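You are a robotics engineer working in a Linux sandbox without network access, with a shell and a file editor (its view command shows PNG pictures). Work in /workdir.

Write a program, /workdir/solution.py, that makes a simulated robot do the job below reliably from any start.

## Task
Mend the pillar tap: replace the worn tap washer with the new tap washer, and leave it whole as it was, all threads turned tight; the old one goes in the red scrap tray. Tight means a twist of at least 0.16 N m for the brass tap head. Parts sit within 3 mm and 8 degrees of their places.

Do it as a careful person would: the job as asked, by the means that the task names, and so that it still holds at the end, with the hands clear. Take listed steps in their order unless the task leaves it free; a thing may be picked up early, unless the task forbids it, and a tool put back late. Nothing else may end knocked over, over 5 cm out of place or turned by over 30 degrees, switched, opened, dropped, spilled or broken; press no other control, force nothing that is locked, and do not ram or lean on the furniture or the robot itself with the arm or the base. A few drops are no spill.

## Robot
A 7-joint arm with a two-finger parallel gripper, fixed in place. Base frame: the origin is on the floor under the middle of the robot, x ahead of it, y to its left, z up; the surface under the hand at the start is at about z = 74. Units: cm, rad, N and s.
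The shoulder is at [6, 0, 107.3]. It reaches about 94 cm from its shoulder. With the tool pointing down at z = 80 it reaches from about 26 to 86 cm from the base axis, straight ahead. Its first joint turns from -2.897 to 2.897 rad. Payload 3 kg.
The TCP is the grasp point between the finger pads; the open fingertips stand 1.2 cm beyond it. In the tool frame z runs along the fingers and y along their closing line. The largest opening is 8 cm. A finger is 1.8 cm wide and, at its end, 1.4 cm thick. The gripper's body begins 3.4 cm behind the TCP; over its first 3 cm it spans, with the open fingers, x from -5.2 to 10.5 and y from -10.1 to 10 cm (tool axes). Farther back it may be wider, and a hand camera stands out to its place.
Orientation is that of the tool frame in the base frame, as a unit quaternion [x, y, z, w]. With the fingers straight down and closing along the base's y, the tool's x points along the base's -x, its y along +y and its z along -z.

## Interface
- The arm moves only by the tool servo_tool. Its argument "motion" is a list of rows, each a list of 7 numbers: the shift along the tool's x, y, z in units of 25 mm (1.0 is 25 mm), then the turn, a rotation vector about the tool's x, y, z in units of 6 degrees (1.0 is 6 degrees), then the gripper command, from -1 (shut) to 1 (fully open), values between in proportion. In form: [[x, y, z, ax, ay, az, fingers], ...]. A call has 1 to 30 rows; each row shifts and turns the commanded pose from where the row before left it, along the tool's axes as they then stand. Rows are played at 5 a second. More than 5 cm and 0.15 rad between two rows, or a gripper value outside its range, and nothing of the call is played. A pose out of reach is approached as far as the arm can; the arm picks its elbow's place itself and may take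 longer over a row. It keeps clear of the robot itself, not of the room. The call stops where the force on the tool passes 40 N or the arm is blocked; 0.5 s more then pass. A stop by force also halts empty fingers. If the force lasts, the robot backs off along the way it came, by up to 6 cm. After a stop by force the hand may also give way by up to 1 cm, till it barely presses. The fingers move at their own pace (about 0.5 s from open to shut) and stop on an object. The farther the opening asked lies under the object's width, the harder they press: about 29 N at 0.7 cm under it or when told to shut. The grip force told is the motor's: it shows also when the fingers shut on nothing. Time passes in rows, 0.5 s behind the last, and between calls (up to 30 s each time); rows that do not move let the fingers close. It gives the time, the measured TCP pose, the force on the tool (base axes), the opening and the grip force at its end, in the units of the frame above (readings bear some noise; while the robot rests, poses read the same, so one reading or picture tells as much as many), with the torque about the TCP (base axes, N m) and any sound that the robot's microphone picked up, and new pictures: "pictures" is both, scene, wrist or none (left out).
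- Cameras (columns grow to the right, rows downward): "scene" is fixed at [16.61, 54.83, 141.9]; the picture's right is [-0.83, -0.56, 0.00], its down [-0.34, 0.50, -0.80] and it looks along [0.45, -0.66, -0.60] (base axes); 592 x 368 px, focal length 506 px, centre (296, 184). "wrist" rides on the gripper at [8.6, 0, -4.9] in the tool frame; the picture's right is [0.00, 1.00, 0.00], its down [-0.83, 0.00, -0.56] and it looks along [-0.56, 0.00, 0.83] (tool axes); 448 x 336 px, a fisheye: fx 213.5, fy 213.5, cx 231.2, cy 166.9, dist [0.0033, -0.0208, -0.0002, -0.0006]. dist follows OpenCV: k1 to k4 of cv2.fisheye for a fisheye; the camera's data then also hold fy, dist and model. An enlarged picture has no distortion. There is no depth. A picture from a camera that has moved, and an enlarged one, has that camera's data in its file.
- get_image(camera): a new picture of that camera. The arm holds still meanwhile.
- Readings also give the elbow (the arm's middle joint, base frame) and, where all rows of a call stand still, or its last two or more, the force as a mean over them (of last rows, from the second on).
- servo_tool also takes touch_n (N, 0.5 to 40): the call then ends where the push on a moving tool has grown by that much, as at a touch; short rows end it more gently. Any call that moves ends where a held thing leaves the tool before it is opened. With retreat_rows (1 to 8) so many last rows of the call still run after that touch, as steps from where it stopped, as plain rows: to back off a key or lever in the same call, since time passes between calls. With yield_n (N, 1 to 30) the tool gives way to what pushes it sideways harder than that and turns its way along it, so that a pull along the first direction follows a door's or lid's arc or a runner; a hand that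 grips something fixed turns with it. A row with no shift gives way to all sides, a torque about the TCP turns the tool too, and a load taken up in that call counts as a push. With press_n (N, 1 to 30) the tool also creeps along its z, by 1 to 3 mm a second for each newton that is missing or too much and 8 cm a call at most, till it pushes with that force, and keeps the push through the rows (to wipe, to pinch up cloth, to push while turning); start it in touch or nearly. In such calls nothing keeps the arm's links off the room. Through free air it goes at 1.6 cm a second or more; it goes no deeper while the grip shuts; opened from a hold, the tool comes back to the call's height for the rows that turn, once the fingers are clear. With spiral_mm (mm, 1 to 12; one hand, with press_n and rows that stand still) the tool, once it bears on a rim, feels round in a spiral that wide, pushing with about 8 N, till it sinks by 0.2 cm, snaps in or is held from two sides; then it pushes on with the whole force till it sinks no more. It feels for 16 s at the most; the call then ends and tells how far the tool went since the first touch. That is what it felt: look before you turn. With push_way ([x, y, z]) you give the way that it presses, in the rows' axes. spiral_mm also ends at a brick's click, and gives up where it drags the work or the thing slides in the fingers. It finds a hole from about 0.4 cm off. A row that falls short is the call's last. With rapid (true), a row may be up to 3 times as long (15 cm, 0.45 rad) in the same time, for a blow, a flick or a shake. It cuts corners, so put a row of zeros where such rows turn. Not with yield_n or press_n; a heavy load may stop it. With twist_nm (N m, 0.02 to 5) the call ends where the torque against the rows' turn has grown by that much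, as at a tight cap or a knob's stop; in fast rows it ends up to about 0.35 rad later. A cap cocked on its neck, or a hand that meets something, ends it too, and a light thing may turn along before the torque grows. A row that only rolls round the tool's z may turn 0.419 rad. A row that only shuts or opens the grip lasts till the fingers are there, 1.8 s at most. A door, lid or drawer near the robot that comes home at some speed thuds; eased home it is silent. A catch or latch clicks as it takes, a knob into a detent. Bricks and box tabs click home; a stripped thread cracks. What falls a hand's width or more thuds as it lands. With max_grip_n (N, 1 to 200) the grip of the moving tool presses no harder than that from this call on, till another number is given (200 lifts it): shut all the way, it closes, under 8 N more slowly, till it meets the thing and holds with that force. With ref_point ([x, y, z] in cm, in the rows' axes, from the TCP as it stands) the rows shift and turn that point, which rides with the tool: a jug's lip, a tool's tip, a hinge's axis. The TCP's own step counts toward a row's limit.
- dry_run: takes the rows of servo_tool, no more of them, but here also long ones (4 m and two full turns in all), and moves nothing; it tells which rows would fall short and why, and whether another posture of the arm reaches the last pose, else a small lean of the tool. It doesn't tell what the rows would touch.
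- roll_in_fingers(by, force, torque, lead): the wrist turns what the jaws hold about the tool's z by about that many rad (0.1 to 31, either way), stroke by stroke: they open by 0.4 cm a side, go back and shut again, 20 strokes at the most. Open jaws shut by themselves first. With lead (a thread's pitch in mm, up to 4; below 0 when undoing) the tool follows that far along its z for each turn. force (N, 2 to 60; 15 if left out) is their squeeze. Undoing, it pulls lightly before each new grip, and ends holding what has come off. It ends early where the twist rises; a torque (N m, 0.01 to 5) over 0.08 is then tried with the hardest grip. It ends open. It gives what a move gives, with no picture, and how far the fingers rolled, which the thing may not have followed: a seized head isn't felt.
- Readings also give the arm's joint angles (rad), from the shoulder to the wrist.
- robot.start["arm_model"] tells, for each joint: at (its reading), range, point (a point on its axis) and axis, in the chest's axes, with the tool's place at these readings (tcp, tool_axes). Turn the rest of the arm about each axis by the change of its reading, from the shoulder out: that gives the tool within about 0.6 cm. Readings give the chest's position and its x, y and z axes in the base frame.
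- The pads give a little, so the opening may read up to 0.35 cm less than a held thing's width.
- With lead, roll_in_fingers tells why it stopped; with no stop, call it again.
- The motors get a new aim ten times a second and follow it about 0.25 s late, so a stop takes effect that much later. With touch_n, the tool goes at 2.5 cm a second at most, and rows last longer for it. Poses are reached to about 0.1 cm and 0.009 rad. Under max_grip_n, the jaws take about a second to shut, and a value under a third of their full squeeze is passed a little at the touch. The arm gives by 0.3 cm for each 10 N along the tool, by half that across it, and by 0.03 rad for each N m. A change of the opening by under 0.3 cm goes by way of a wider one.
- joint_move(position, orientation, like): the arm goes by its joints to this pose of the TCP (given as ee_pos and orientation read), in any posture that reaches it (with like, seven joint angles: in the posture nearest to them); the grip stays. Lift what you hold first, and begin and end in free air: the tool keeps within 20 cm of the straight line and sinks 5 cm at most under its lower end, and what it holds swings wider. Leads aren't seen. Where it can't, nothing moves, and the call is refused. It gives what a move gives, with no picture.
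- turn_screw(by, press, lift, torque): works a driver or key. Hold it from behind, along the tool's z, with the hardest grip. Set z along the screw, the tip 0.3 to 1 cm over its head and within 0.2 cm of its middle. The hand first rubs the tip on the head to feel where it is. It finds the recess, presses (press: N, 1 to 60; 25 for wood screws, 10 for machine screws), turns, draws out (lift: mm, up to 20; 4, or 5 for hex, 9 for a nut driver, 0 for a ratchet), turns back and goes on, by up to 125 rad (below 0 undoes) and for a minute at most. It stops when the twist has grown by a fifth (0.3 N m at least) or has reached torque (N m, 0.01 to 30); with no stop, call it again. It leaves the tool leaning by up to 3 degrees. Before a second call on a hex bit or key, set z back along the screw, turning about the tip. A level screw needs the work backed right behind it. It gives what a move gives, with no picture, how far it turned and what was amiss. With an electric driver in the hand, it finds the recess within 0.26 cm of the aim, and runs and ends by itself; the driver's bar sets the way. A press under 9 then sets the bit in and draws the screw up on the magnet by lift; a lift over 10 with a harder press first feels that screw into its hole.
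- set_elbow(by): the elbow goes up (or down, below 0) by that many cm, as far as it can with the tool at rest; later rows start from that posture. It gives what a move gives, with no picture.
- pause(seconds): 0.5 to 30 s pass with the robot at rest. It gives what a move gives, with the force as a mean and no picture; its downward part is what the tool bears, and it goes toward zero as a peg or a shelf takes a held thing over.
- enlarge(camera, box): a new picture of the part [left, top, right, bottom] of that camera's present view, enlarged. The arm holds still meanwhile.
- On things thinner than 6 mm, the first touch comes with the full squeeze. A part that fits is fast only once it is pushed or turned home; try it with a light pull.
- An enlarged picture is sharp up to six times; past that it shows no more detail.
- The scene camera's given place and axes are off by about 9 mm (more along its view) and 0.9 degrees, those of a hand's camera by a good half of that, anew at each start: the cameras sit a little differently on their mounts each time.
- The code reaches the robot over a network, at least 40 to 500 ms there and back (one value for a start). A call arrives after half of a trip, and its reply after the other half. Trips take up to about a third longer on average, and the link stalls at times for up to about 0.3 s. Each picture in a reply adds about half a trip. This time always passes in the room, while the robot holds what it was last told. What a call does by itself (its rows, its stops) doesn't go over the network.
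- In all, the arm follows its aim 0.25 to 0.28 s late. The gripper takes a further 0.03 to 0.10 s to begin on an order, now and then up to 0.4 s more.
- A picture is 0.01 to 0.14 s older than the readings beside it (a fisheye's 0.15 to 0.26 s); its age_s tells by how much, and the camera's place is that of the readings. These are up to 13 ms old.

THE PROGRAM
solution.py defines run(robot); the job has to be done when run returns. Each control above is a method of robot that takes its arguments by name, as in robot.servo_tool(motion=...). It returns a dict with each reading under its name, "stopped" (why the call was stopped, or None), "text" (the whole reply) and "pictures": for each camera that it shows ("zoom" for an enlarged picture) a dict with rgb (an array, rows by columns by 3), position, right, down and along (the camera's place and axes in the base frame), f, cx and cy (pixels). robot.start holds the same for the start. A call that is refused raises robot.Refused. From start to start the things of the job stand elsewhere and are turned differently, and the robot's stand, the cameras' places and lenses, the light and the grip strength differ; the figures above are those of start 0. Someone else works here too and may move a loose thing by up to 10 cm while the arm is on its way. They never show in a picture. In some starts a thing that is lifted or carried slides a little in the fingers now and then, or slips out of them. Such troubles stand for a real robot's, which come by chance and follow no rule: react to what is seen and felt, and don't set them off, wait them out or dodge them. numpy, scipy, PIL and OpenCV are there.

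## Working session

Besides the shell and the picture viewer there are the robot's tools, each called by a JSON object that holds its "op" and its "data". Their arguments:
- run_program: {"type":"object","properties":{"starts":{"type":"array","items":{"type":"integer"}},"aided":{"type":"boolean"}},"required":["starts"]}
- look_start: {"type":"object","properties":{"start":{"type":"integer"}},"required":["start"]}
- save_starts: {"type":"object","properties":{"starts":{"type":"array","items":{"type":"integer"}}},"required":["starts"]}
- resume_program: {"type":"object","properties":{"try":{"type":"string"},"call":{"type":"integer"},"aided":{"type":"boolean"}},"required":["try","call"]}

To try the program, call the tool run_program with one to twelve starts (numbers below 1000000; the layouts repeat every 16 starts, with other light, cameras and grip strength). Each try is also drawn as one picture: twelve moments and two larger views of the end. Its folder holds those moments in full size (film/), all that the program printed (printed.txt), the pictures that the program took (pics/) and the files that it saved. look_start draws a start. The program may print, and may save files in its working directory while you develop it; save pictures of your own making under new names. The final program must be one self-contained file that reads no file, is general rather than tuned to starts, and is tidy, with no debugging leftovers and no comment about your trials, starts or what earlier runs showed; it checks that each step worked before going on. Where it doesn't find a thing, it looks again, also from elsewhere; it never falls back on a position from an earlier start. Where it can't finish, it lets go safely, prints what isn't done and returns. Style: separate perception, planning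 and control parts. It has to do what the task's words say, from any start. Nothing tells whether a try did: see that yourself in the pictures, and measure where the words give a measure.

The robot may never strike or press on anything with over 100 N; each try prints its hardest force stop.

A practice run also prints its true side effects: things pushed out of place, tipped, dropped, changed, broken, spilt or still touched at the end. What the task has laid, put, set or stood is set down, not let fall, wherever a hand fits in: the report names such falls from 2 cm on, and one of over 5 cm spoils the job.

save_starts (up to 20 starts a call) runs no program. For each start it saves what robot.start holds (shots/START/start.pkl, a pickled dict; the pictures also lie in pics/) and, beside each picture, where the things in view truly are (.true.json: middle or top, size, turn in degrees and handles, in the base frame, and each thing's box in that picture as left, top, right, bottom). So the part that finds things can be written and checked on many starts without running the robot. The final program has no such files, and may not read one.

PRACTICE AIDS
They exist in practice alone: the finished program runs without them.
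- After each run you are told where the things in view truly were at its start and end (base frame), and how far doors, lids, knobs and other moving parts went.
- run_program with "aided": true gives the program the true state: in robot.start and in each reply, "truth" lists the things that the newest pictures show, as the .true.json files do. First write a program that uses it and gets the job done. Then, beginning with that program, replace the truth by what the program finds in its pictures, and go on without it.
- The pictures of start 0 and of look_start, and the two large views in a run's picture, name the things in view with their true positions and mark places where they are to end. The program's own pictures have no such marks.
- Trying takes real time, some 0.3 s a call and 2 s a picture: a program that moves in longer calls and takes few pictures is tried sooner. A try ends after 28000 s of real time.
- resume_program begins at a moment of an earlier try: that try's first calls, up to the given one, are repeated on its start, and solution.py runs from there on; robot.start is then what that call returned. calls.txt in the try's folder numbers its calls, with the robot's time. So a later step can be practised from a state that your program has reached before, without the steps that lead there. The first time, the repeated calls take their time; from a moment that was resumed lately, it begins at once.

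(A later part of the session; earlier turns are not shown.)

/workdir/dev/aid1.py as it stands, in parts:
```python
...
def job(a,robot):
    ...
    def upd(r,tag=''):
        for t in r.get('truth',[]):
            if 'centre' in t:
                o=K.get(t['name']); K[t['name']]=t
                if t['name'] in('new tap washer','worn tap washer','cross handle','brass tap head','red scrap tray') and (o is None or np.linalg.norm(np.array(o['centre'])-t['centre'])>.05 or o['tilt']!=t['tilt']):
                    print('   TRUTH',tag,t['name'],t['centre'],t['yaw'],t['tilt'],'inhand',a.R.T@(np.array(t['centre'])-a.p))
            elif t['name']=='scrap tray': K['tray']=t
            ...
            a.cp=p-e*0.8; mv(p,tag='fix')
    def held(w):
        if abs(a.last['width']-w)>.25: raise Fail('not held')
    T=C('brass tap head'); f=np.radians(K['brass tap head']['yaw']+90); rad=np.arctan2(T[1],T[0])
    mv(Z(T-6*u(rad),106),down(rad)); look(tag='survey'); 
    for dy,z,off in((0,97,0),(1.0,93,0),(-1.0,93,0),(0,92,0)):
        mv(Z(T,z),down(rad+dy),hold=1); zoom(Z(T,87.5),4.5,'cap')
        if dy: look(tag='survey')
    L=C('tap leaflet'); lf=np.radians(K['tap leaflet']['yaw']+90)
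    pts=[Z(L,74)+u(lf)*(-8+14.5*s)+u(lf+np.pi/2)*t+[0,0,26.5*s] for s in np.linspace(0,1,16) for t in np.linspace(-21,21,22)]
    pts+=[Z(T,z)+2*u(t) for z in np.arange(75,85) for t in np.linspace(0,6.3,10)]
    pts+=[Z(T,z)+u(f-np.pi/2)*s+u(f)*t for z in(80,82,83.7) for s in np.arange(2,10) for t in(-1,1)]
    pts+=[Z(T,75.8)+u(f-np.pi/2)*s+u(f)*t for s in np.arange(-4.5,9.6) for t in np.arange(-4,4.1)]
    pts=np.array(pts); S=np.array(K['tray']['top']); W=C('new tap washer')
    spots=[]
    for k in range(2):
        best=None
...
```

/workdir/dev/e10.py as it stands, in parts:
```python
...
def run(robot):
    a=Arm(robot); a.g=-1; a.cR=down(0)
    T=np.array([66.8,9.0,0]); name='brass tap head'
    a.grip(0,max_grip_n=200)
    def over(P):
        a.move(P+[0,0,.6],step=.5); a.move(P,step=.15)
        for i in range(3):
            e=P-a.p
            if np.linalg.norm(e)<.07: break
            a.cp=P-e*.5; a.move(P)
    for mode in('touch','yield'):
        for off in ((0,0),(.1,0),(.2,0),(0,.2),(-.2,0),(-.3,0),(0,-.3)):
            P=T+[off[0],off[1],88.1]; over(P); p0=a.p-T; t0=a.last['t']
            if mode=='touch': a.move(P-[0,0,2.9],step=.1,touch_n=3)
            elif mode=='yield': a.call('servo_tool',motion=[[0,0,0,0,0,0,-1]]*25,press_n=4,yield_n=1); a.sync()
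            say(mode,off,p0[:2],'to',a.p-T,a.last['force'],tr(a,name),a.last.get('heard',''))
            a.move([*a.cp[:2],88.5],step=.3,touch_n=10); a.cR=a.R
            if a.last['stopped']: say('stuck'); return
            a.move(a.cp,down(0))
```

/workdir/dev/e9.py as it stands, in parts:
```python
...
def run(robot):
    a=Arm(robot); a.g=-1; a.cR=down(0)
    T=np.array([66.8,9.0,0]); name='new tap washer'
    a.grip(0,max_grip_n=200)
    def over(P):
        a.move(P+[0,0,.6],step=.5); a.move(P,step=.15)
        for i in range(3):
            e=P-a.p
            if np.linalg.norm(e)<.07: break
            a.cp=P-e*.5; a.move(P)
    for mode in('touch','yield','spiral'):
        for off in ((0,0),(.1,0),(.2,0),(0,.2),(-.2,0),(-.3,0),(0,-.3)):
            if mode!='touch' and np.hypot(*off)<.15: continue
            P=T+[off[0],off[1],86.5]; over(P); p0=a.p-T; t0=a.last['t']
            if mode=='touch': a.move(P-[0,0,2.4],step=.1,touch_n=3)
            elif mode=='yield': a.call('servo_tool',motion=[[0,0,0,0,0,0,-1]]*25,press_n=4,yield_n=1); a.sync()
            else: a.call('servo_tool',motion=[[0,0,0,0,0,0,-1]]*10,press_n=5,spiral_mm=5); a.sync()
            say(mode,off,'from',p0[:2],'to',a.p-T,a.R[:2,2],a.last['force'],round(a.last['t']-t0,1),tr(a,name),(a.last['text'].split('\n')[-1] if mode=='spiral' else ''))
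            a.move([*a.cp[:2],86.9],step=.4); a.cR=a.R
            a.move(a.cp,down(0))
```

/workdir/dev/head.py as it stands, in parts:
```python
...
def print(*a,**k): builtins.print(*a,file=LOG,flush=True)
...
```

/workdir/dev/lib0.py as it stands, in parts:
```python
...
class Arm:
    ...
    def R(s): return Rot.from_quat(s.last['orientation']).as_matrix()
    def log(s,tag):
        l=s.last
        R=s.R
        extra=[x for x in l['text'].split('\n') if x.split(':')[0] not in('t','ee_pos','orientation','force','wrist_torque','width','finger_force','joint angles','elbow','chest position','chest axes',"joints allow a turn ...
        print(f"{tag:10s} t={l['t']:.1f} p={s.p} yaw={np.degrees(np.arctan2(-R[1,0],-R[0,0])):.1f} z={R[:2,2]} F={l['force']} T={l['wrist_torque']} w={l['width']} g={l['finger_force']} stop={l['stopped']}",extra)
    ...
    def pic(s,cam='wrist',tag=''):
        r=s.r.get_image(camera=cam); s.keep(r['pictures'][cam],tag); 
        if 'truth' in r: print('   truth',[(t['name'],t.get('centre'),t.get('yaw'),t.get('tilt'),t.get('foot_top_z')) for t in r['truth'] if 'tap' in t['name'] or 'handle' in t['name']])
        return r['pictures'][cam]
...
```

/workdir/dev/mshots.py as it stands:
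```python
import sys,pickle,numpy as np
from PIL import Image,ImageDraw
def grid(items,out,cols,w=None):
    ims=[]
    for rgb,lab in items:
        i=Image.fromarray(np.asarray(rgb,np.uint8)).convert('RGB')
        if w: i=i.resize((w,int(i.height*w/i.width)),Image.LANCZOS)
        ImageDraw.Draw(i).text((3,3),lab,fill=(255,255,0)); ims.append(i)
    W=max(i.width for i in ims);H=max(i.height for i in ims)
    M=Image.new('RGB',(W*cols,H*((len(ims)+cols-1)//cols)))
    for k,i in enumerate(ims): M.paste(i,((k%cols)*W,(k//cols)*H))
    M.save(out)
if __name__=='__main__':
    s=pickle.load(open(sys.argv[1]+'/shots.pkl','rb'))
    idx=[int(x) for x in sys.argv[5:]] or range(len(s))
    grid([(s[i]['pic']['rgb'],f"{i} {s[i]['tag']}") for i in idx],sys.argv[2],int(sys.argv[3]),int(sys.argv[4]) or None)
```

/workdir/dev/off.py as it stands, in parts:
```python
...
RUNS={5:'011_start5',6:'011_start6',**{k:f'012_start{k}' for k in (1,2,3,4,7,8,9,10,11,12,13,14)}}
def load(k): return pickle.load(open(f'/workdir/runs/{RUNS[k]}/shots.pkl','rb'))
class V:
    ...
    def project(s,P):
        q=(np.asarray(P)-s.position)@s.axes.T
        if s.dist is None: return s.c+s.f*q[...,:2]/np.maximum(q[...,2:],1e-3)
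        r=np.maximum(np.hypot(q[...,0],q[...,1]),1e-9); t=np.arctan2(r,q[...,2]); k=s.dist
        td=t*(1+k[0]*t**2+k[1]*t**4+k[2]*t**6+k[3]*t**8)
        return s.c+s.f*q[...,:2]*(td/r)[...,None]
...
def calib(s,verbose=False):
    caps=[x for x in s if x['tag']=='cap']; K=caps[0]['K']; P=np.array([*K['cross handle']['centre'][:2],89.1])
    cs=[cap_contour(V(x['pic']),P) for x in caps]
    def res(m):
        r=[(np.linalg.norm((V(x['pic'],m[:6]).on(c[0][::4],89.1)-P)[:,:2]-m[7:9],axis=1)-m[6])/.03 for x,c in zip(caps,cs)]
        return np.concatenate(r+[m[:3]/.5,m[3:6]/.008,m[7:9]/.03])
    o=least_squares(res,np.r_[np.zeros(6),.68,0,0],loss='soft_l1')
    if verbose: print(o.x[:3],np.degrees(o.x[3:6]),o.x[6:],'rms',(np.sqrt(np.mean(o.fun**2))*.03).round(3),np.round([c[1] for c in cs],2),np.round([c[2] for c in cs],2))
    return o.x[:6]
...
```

```bash
cd /workdir && cat > tmp/col.py <<'E'
import sys; sys.path.insert(0,'dev')
from off import *
M=pickle.load(open('tmp/mounts.pkl','rb'))
def lc(rgb):
    f=np.asarray(rgb,np.float32)+3; return np.stack([np.log(f[...,0]/f[...,1]),np.log(f[...,2]/f[...,1]),np.log(f[...,1])],-1)
def table(rgb):
    l=lc(rgb).reshape(-1,3); l=l[(l[:,2]>3.6)&(l[:,2]<5.5)]
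    g=-(l[:,0]+l[:,1])/2
    l=l[g>0.05]
    H,e0,e1=np.histogram2d(l[:,0],l[:,1],bins=40,range=[[-.5,.3],[-.5,.3]]); H=cv2.GaussianBlur(H,(0,0),1); i,j=np.unravel_index(H.argmax(),H.shape)
    c=np.array([e0[i]+.01,e1[j]+.01]); s=l[np.linalg.norm(l[:,:2]-c,axis=1)<.06]
    return np.median(s,0),s.std(0)
import matplotlib
E
python - <<'E'
exec(open('/workdir/tmp/col.py').read().replace('import matplotlib',''))
ims=[]
for k in RUNS:
    s=load(k); ts,_=table(s[0]['pic']['rgb']); tw,sd=table(s[1]['pic']['rgb']); t2,_=table(s[2]['pic']['rgb'])
    tz=[table(x['pic']['rgb'])[0] for x in s if x['tag'].startswith('table')]
    print(k,'scene',ts,'wrist',tw,sd,t2,'zoom',*tz[:2])
E
```

```text
5 scene [-0.03  -0.112  5.204] wrist [-0.026 -0.116  5.069] [0.011 0.011 0.116] [-0.03  -0.124  4.963] zoom [-0.022 -0.131  4.779] [-0.028 -0.122  4.828]
6 scene [-0.072 -0.066  5.106] wrist [-0.046 -0.087  5.288] [0.009 0.008 0.095] [-0.052 -0.095  5.081] zoom [-0.051 -0.096  5.024] [-0.043 -0.092  4.963]
1 scene [-0.057 -0.097  5.112] wrist [-0.075 -0.064  5.176] [0.008 0.009 0.103] [-0.077 -0.07   5.1  ] zoom
2 scene [-0.072 -0.094  5.1  ] wrist [-0.046 -0.065  5.081] [0.006 0.008 0.083] [-0.047 -0.066  4.956] zoom [-0.044 -0.067  4.92 ]
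3 scene [-0.098 -0.068  4.927] wrist [-0.079 -0.104  4.927] [0.012 0.01  0.117] [-0.079 -0.106  4.905] zoom [-0.08  -0.105  4.727] [-0.076 -0.105  4.673]
4 scene [-0.081 -0.09   5.037] wrist [-0.067 -0.098  5.069] [0.01  0.01  0.105] [-0.068 -0.104  4.875] zoom [-0.068 -0.103  4.86 ] [-0.066 -0.105  4.7  ]
7 scene [-0.057 -0.109  5.043] wrist [-0.034 -0.11   5.017] [0.009 0.011 0.122] [-0.034 -0.112  4.905] zoom [-0.034 -0.116  4.913] [-0.024 -0.113  4.762]
8 scene [-0.076 -0.044  4.99 ] wrist [-0.147 -0.03   5.094] [0.011 0.01  0.103] [-0.147 -0.034  4.956] zoom [-0.138 -0.035  4.754] [-0.137 -0.04   4.787]
9 scene [-0.133 -0.067  5.017] wrist [-0.071 -0.1    4.984] [0.012 0.009 0.114] [-0.073 -0.105  4.828] zoom [-0.073 -0.103  4.615] [-0.07  -0.106  4.71 ]
10 scene [-0.116 -0.02   5.03 ] wrist [-0.09  -0.038  5.081] [0.009 0.007 0.075] [-0.09  -0.041  5.063] zoom [-0.082 -0.048  4.762] [-0.085 -0.039  4.883]
11 scene [-0.083 -0.037  5.043] wrist [-0.059 -0.061  5.236] [0.007 0.01  0.113] [-0.061 -0.065  5.094] zoom [-0.054 -0.076  4.812] [-0.061 -0.062  5.03 ]
12 scene [-0.041 -0.118  4.942] wrist [-0.021 -0.124  4.97 ] [0.009 0.009 0.09 ] [-0.019 -0.128  4.86 ] zoom [-0.009 -0.134  4.615] [-0.009 -0.128  4.673]
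13 scene [-0.088 -0.042  5.063] wrist [-0.102 -0.029  5.193] [0.008 0.008 0.081] [-0.104 -0.034  5.136] zoom [-0.105 -0.035  4.99 ] [-0.102 -0.034  5.024]
14 scene [-0.021 -0.109  5.069] wrist [-0.135 -0.024  4.949] [0.011 0.009 0.089] [-0.134 -0.027  4.913] zoom [-0.131 -0.028  4.844] [-0.137 -0.026  4.754]
```

```bash
cd /workdir && python - <<'E'
exec(open('/workdir/tmp/col.py').read().replace('import matplotlib',''))
S={}
def add(n,v,P,t):
    uv=v.project(P).round().astype(int); h,w=v.rgb.shape[:2]
    uv=uv[(uv[:,0]>=0)&(uv[:,0]<w)&(uv[:,1]>=0)&(uv[:,1]<h)]
    if len(uv): S.setdefault(n,[]).append(lc(v.rgb[uv[:,1],uv[:,0]])-t)
rng=np.random.default_rng(0)
def cyl(c,r,z0,z1,n=200):
    a=rng.uniform(0,6.3,n); q=r*np.sqrt(rng.uniform(0,1,n)); return np.c_[c[0]+q*np.cos(a),c[1]+q*np.sin(a),rng.uniform(z0,z1,n)]
for k in RUNS:
    s=load(k); t,_=table(s[1]['pic']['rgb']); t[2]=0; K0=s[3]['K']; T=K0['cross handle']['centre']; f=np.radians(K0['brass tap head']['yaw'])
    for x in s[2:]:
        if x['pic']['rgb'].shape[1]==592: continue
        v=V(x['pic'],M[k]); K=x.get('K')
        if x['tag']=='hex': add('head',v,cyl(T,1.2,83.3,85),t); add('spindle',v,cyl(T,.25,86.5,88),t); add('chrome',v,cyl(T,1.7,80,80.5),t)
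        if x['tag']=='cap': add('blue',v,cyl(T,.5,89.1,89.1),t)
        if x['tag']=='survey':
            u=np.array([np.cos(f),np.sin(f),0]); n=np.array([-u[1],u[0],0])
            add('wood',v,np.array([T[0],T[1],75.8])+u*rng.uniform(4,8,(99,1))-n*rng.uniform(2,3,(99,1)),t)
            L=np.array(K0['tap leaflet']['centre']); add('card',v,cyl(L,5,84,86),t)
        if x['tag']=='worn': add('worn',v,cyl(T,.3,83,84.4),t)
        if x['tag']=='tray2': add('worn2',v,cyl(K['worn tap washer']['centre'],.8,74.9,74.9),t); add('tray',v,cyl(K['tray']['top'],3,74.4,74.4),t)
        if x['tag']=='table new tap washer': c=K['new tap washer']['centre']; add('new',v,cyl(c,.8,74.5,74.5),t); add('newstem',v,cyl(c,.25,75,77.2),t); add('tablez',v,cyl(c,1,74,74)+[2.2*np.cos(0),0,0],t)
        if x['tag']=='table cross handle':
            c=K['cross handle']['centre']; y=np.radians(K['cross handle']['yaw'])
            for a in range(4): add('arm',v,cyl(np.array(c[:2])+1.9*np.array([np.cos(y+a*np.pi/2),np.sin(y+a*np.pi/2)]),.3,75.1,75.4,60),t)
        if x['tag']=='hand new': add('pad',v,x['p']+(np.array([.9,1.0,0])+rng.uniform(-.3,.3,(99,3))*[0,1,2])@x['R'].T,t)
for n,l in S.items():
    l=np.concatenate(l); print(f'{n:8s}',*[np.percentile(l[:,i],[3,15,50,85,97]).round(2) for i in range(3)])
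E
```

```text
wood     [0.29 0.3  0.32 0.33 0.34] [-0.08 -0.06 -0.05 -0.04 -0.03] [4.22 4.33 4.45 4.66 4.76]
card     [0.06 0.08 0.1  0.11 0.21] [-0.05  0.01  0.03  0.05  0.08] [4.06 4.56 4.95 5.21 5.37]
blue     [-0.34 -0.31 -0.23 -0.13 -0.08] [0.37 0.42 0.48 0.52 0.54] [4.42 4.47 4.62 4.75 4.89]
head     [0.18 0.22 0.25 0.3  0.33] [-0.57 -0.47 -0.39 -0.34 -0.28] [4.11 4.36 4.62 4.87 5.12]
spindle  [0.15 0.16 0.21 0.25 0.28] [-0.49 -0.44 -0.41 -0.36 -0.32] [4.42 4.54 4.69 4.85 5.19]
chrome   [0.04 0.14 0.25 0.32 0.43] [-0.56 -0.45 -0.37 -0.04  0.08] [4.04 4.28 4.57 4.84 5.14]
worn     [-0.28 -0.27 -0.25 -0.23 -0.22] [-0.17 -0.14 -0.11 -0.09 -0.08] [4.33 4.47 4.58 4.74 4.86]
worn2    [-0.28 -0.26 -0.19 -0.03  0.02] [-0.14 -0.12 -0.09 -0.08 -0.07] [4.08 4.2  4.49 4.74 4.88]
tray     [-0.26 -0.05  0.67  0.72  0.81] [-0.11 -0.08  0.01  0.03  0.04] [4.06 4.26 4.41 4.64 4.82]
new      [0.19 0.21 0.25 0.31 0.34] [-0.56 -0.51 -0.41 -0.35 -0.32] [4.19 4.39 4.61 4.95 5.23]
newstem  [0.13 0.15 0.19 0.24 0.28] [-0.5  -0.45 -0.41 -0.36 -0.33] [4.34 4.48 4.61 4.75 5.04]
tablez   [-0.02 -0.01  0.    0.13  0.23] [-0.41 -0.26 -0.01  0.    0.01] [4.49 4.64 4.86 5.06 5.11]
pad      [0.03 0.05 0.06 0.08 0.09] [0.01 0.03 0.04 0.06 0.08] [3.76 3.85 3.99 4.14 4.19]
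arm      [0.05 0.08 0.09 0.11 0.12] [0.03 0.05 0.08 0.09 0.11] [4.44 4.72 4.96 5.24 5.55]
```

```bash
cd /workdir && python - <<'E'
exec(open('/workdir/tmp/col.py').read().replace('import matplotlib',''))
s=load(7); r=s[27]['pic']['rgb']; print(r.dtype,r[260,255],r[190,215],r[50,50],r[142,250], s[3]['pic']['rgb'][300,255])
it=[]
def viz(rgb,t):
    l=cv2.GaussianBlur(lc(rgb),(0,0),.8)-t; a,b=l[...,0],l[...,1]
    out=np.zeros(rgb.shape,np.uint8)+60
    out[np.hypot(a,b)<.045]=(0,110,0)
    out[(b<-.2)&(a>.05)&(a<-b*1.1)]=(255,220,0)
    out[(a>.2)&(a<.48)&(b>-.17)&(b<.05)]=(140,70,20)
    out[(a>.5)&(b>-.25)]=(255,0,0)
    out[(b-a>.4)]=(0,80,255)
    out[(a<-.11)&(b<.02)]=(0,255,200)
    out[(a>.04)&(a<.17)&(b>-.02)&(b<.15)]=(220,220,220)
    return out
for k,idx in ((7,(0,2,3,12,21,25,45,34)),(8,(0,2,3,12,21,25,45,34))):
    s=load(k)
    for i in idx:
        t,_=table(s[0 if i==0 else 1]['pic']['rgb']); t[2]=0
        it.append((viz(s[i]['pic']['rgb'],t),f'{k} {i}'))
grid(it,'tmp/a.png',4,440)
E
```

```text
uint8 [115 103  61] [181 149  92] [158 165 149] [96 81 60] [ 89 113 162]
```

View /workdir/tmp/a.png

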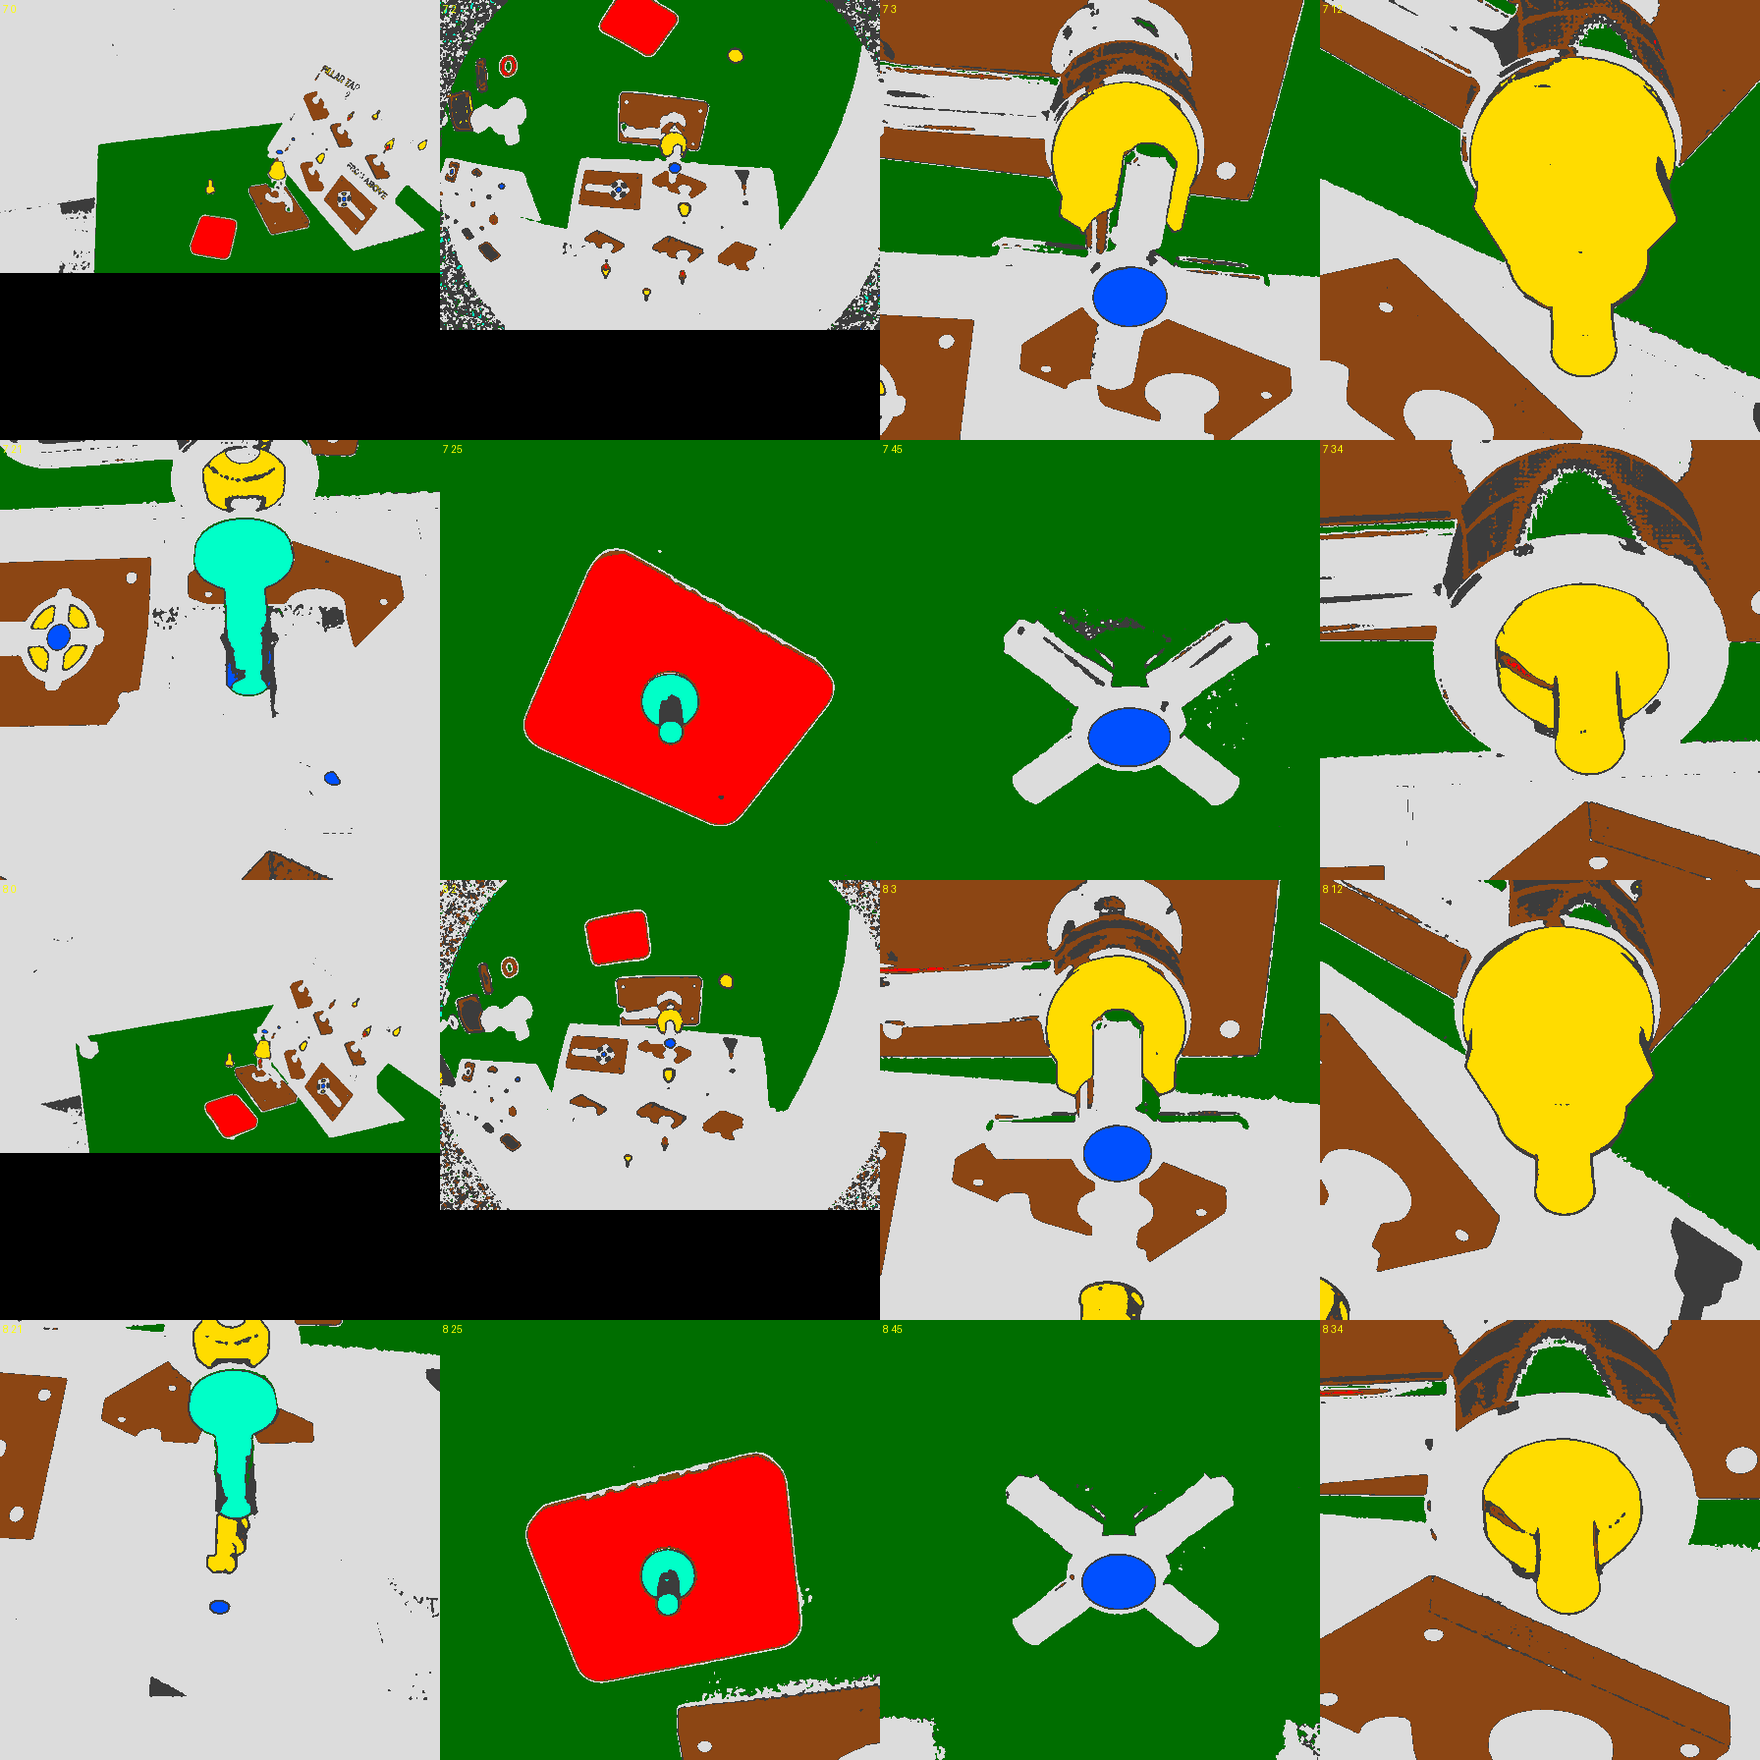

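```bash
cd /workdir && cat > tmp/shape.py <<'E'
exec(open('/workdir/tmp/col.py').read().replace('import matplotlib',''))
def ring(r,z,n=32,ph=0):
    a=np.arange(n)*2*np.pi/n+ph; return np.c_[r*np.cos(a),r*np.sin(a),np.full(n,z)]
def lathe(*rz,n=32,ph=0): return np.vstack([ring(r,z,n,ph) for r,z in rz])
def washer(p): r1,h1,r2,h2,r3,H,c=p; return [lathe((r1,0),(r1,h1)),lathe((r2,h1),(r2,h2)),lathe((r3,h2),(r3,H-c),(r3-c,H))]
def head(p):
    rt,z1,z2,z3,rc,z4,z5,r5,rs,H,c,rf,rh=p
    return [lathe((rt,0),(rt,z1)),lathe((rf,z1),(rf,z2)),lathe((rh,z2),(rh,z3),n=6),lathe((rc,z3),(rc,z4),(r5,z5)),lathe((rs,z5),(rs,H-c),(rs-c,H))]
def handle(p):
    rh,H,c,ra,za,L,ca=p
    arm=lathe((ra-ca,-L),(ra,-L+ca),(ra,L-ca),(ra-ca,L))
    return [lathe((rh,0),(rh,H-c),(rh-c,H)),arm[:,[2,0,1]]+[0,0,za],arm[:,[0,2,1]]+[0,0,za]]
def render(v,pieces,R,p):
    m=np.zeros(v.rgb.shape[:2],np.uint8)
    for q in pieces:
        cv2.fillConvexPoly(m,cv2.convexHull((v.project(q@R.T+p)*16).round().astype(np.int32)),255,cv2.LINE_AA,4)
    return m
def over(v,pieces,R,p):
    im=v.rgb.copy()
    for q in pieces: cv2.polylines(im,[cv2.convexHull((v.project(q@R.T+p)*16).round().astype(np.int32))],True,(255,0,255),1,cv2.LINE_AA,4)
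    return im
def rz(d): return Rot.from_euler('z',d,degrees=True).as_matrix()
def data(tags):
    out=[]
    for k in RUNS:
        s=load(k); t,_=table(s[1]['pic']['rgb']); t[2]=0
        for x in s:
            if x['tag'] in tags:
                v=V(x['pic'],M[k]); v.l=cv2.GaussianBlur(lc(v.rgb),(0,0),.8)-t; o=x['K'][tags[x['tag']]]
                v.p=np.array([*o['centre'][:2],o['foot_top_z'][0]]); v.R=rz(o['yaw']); v.tag=x['tag']; v.k=k; v.x=x; out.append(v)
    return out
E
cat > tmp/s2.py <<'E'
exec(open('/workdir/tmp/shape.py').read())
it=[]
W=data({'table new tap washer':'new tap washer','hand new':'new tap washer'}); Hd=data({'table brass tap head':'brass tap head','hex':'brass tap head','hand head':'brass tap head'}); Hn=data({'table cross handle':'cross handle','cap':'cross handle'})
pw=[1.1,.3,1.15,.6,.4,3.4,.08]; ph=[1.3,1.0,1.3,2.8,1.1,3.9,4.2,.8,.4,6.2,.08,1.9,1.732]; pn=[.9,1.9,.1,.45,1.1,2.8,.12]
def pick(D,k,tags): return [v for v in D if v.k==k and v.tag in tags]
for v in pick(W,9,['table new tap washer','hand new']): it.append((over(v,washer(pw),v.R,v.p),v.tag))
for v in pick(Hd,9,['table brass tap head','hex','hand head'])[:4]: it.append((over(v,head(ph),v.R,v.p),v.tag))
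for v in pick(Hn,7,['table cross handle','cap'])[-2:]: it.append((over(v,handle(pn),v.R,v.p),v.tag))
grid(it,'tmp/a.png',4,480)
E
python tmp/s2.py
```

```text
(no output)
```

View /workdir/tmp/a.png

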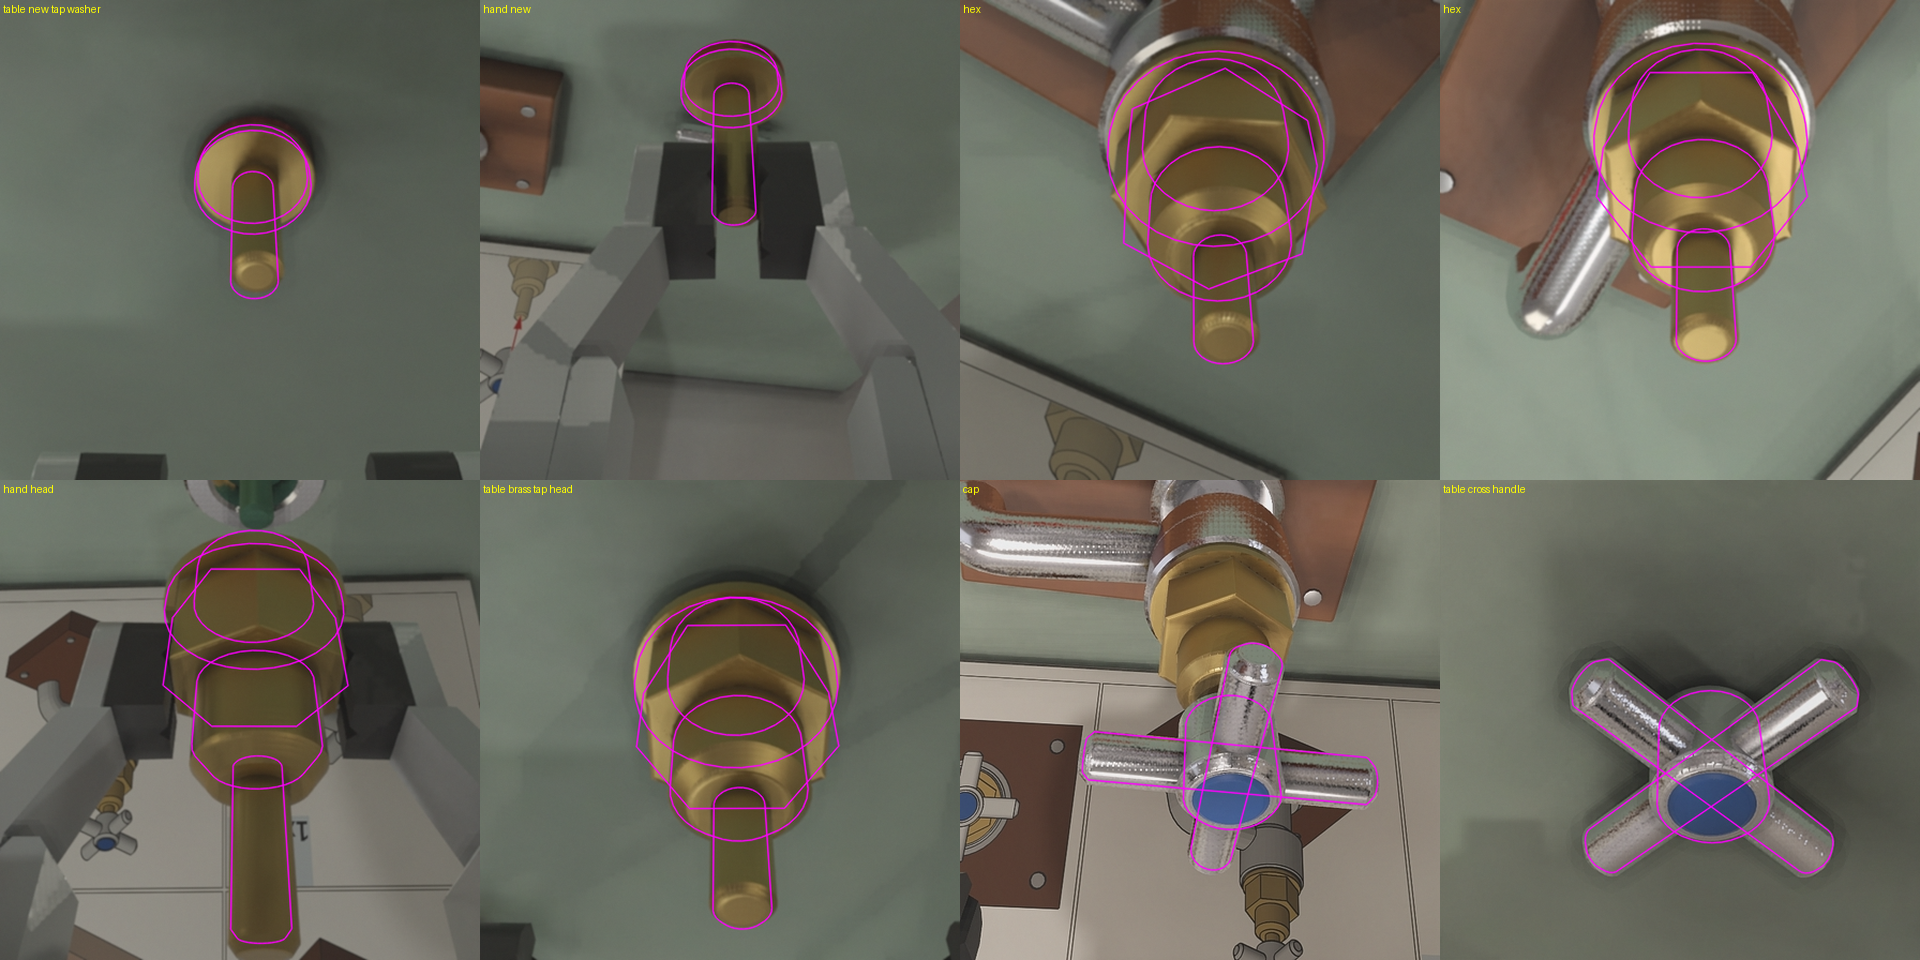

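```bash
cd /workdir && sed -i 's/lathe((rh,z2),(rh,z3),n=6)/lathe((rh,z2),(rh,z3),n=6,ph=np.pi\/6)/' tmp/shape.py && cat >> tmp/shape.py <<'E'
def sdist(v,pieces,R,p,pts):
    best=np.full(len(pts),1e9)
    for q in pieces:
        uv=v.project(q@R.T+p); h=uv[cv2.convexHull(uv.astype(np.float32),returnPoints=False)[:,0]]
        e=np.roll(h,-1,0)-h; n=np.c_[e[:,1],-e[:,0]]/np.maximum(np.hypot(*e.T),1e-9)[:,None]
        best=np.minimum(best,(pts@n.T-(h*n).sum(1)).max(1))
    return best*np.linalg.norm(p-v.position)/v.f
def contour(v,mask,pieces,step=5):
    m=render(v,pieces,v.R,v.p); near=cv2.dilate(m,np.ones((31,31)))>0
    cs,_=cv2.findContours(cv2.morphologyEx(mask.astype(np.uint8),cv2.MORPH_CLOSE,np.ones((5,5))),cv2.RETR_EXTERNAL,cv2.CHAIN_APPROX_NONE)
    c=np.vstack([c[:,0] for c in cs if len(c)>60]); c=c[near[c[:,1],c[:,0]]&(c.min(1)>1)&(c.max(1)<446)]
    return c[::step].astype(float)
def fitshape(D,model,p0,maskf,sig):
    for v in D: v.pts=contour(v,maskf(v.l[...,0],v.l[...,1]),model(p0),8)
    p=np.array(p0,float); off=np.zeros((len(D),4))
    for it,fs in enumerate((.1,.05,.03,.02,.02)):
        def r(q): return np.concatenate([sdist(v,model(q),v.R@rz(o[3]),v.p+o[:3],v.pts) for v,o in zip(D,off)]+[(q-p0)/sig*.02])
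        o=least_squares(r,p,loss='cauchy',f_scale=fs,diff_step=1e-3,max_nfev=8); p=o.x
        for i,v in enumerate(D):
            off[i]=least_squares(lambda x:np.r_[sdist(v,model(p),v.R@rz(x[3]),v.p+x[:3],v.pts),x/[.05,.05,.04,1]*.02],off[i]+1e-3,loss='cauchy',f_scale=fs,max_nfev=8,x_scale=[1,1,1,30]).x
        print(p,np.median(abs(o.fun)).round(4),off.mean(0),off.std(0))
    for v,o in zip(D,off): v.R=v.R@rz(o[3]); v.p=v.p+o[:3]
    return p
E
cat > tmp/s3.py <<'E'
exec(open('/workdir/tmp/shape.py').read())
it=[]
W=data({'table new tap washer':'new tap washer','hand new':'new tap washer'}); Hd=data({'table brass tap head':'brass tap head','hex':'brass tap head','hand head':'brass tap head'}); Hn=data({'table cross handle':'cross handle'})
Hd=[v for v in Hd if v.k in(5,7,8,9,10,13)]
pw=[1.15,.3,1.15,.6,.42,3.4,.08]; ph=[1.3,.8,1.1,2.8,1.15,3.9,4.2,.8,.43,6.2,.08,1.9,1.732]; pn=[.95,1.9,.1,.45,1.1,2.8,.12]
pw=fitshape(W,washer,pw,lambda a,b:((b<-.2)&(a>.05))|(a>.3),np.array([.1,.05,.1,.1,.1,.03,.05]))
ph=fitshape(Hd,head,ph,lambda a,b:(b<-.2)&(a>.05)&(a<-b*1.1),np.array([.1,.3,.3,.3,.1,.3,.3,.1,.1,.03,.05,.05,.03]))
pn=fitshape(Hn,handle,pn,lambda a,b:(np.hypot(a,b)>.06),np.array([.1,.03,.05,.1,.2,.1,.1]))
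def pick(D,k,tags): return [v for v in D if v.k==k and v.tag in tags]
for v in pick(W,9,['table new tap washer','hand new']): it.append((over(v,washer(pw),v.R,v.p),v.tag))
for v in pick(Hd,9,['table brass tap head','hex','hand head'])[:4]: it.append((over(v,head(ph),v.R,v.p),v.tag))
for v in Hn[-2:]: it.append((over(v,handle(pn),v.R,v.p),v.tag))
grid(it,'tmp/a.png',4,480)
E
time python tmp/s3.py
```

```text
[1.112 0.305 1.148 0.63  0.354 3.451 0.096] 0.0551 [-0.014 -0.003  0.007  0.05 ] [0.076 0.071 0.066 0.286]
[1.111 0.428 1.151 0.618 0.405 3.445 0.164] 0.0143 [-0.016  0.008  0.007  0.013] [0.126 0.077 0.123 0.199]
[1.111 0.483 1.153 0.611 0.412 3.427 0.155] 0.0117 [-0.015  0.011  0.006 -0.007] [0.131 0.08  0.131 0.135]
[1.112 0.501 1.155 0.606 0.414 3.417 0.148] 0.0109 [-0.014  0.012  0.005 -0.002] [0.134 0.082 0.135 0.101]
[1.113 0.501 1.155 0.603 0.414 3.411 0.143] 0.0106 [-0.014  0.013  0.005 -0.002] [0.134 0.082 0.135 0.1  ]
[1.139 0.707 1.03  2.721 1.06  4.066 4.363 0.817 0.427 6.096 0.004 1.904 1.74 ] 0.0523 [-0.006  0.004  0.015 -0.206] [0.078 0.058 0.095 0.674]
[1.192 0.678 1.083 2.726 1.066 4.059 4.355 0.809 0.427 6.107 0.014 1.891 1.74 ] 0.0138 [-0.007  0.004  0.018 -0.141] [0.087 0.065 0.101 0.551]
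[1.195 0.676 1.092 2.726 1.079 4.04  4.353 0.81  0.427 6.104 0.011 1.89  1.741] 0.0117 [-0.007  0.003  0.02  -0.126] [0.088 0.065 0.1   0.528]
[1.196 0.676 1.094 2.726 1.086 4.028 4.352 0.812 0.427 6.103 0.011 1.89  1.742] 0.011 [-0.007  0.002  0.021 -0.128] [0.089 0.065 0.101 0.471]
[1.197 0.675 1.094 2.725 1.086 4.028 4.352 0.812 0.427 6.104 0.012 1.89  1.742] 0.0108 [-0.007  0.002  0.021 -0.13 ] [0.089 0.065 0.101 0.472]
[0.966 1.86  0.173 0.351 1.327 2.726 0.095] 0.0603 [-0.031 -0.017  0.01  -0.096] [0.055 0.08  0.079 0.311]
[0.973 1.888 0.202 0.351 1.331 2.733 0.123] 0.0173 [-0.034 -0.031  0.023 -0.094] [0.056 0.076 0.083 0.309]
[0.974 1.901 0.214 0.35  1.333 2.726 0.117] 0.0162 [-0.035 -0.041  0.033 -0.092] [0.056 0.075 0.084 0.299]
[0.973 1.904 0.216 0.349 1.335 2.722 0.115] 0.0158 [-0.036 -0.049  0.039 -0.092] [0.056 0.08  0.087 0.287]
[0.973 1.902 0.212 0.349 1.336 2.719 0.112] 0.0155 [-0.037 -0.056  0.046 -0.091] [0.057 0.08  0.087 0.286]
real	0m54.203s
user	0m55.609s
sys	0m1.159s
```

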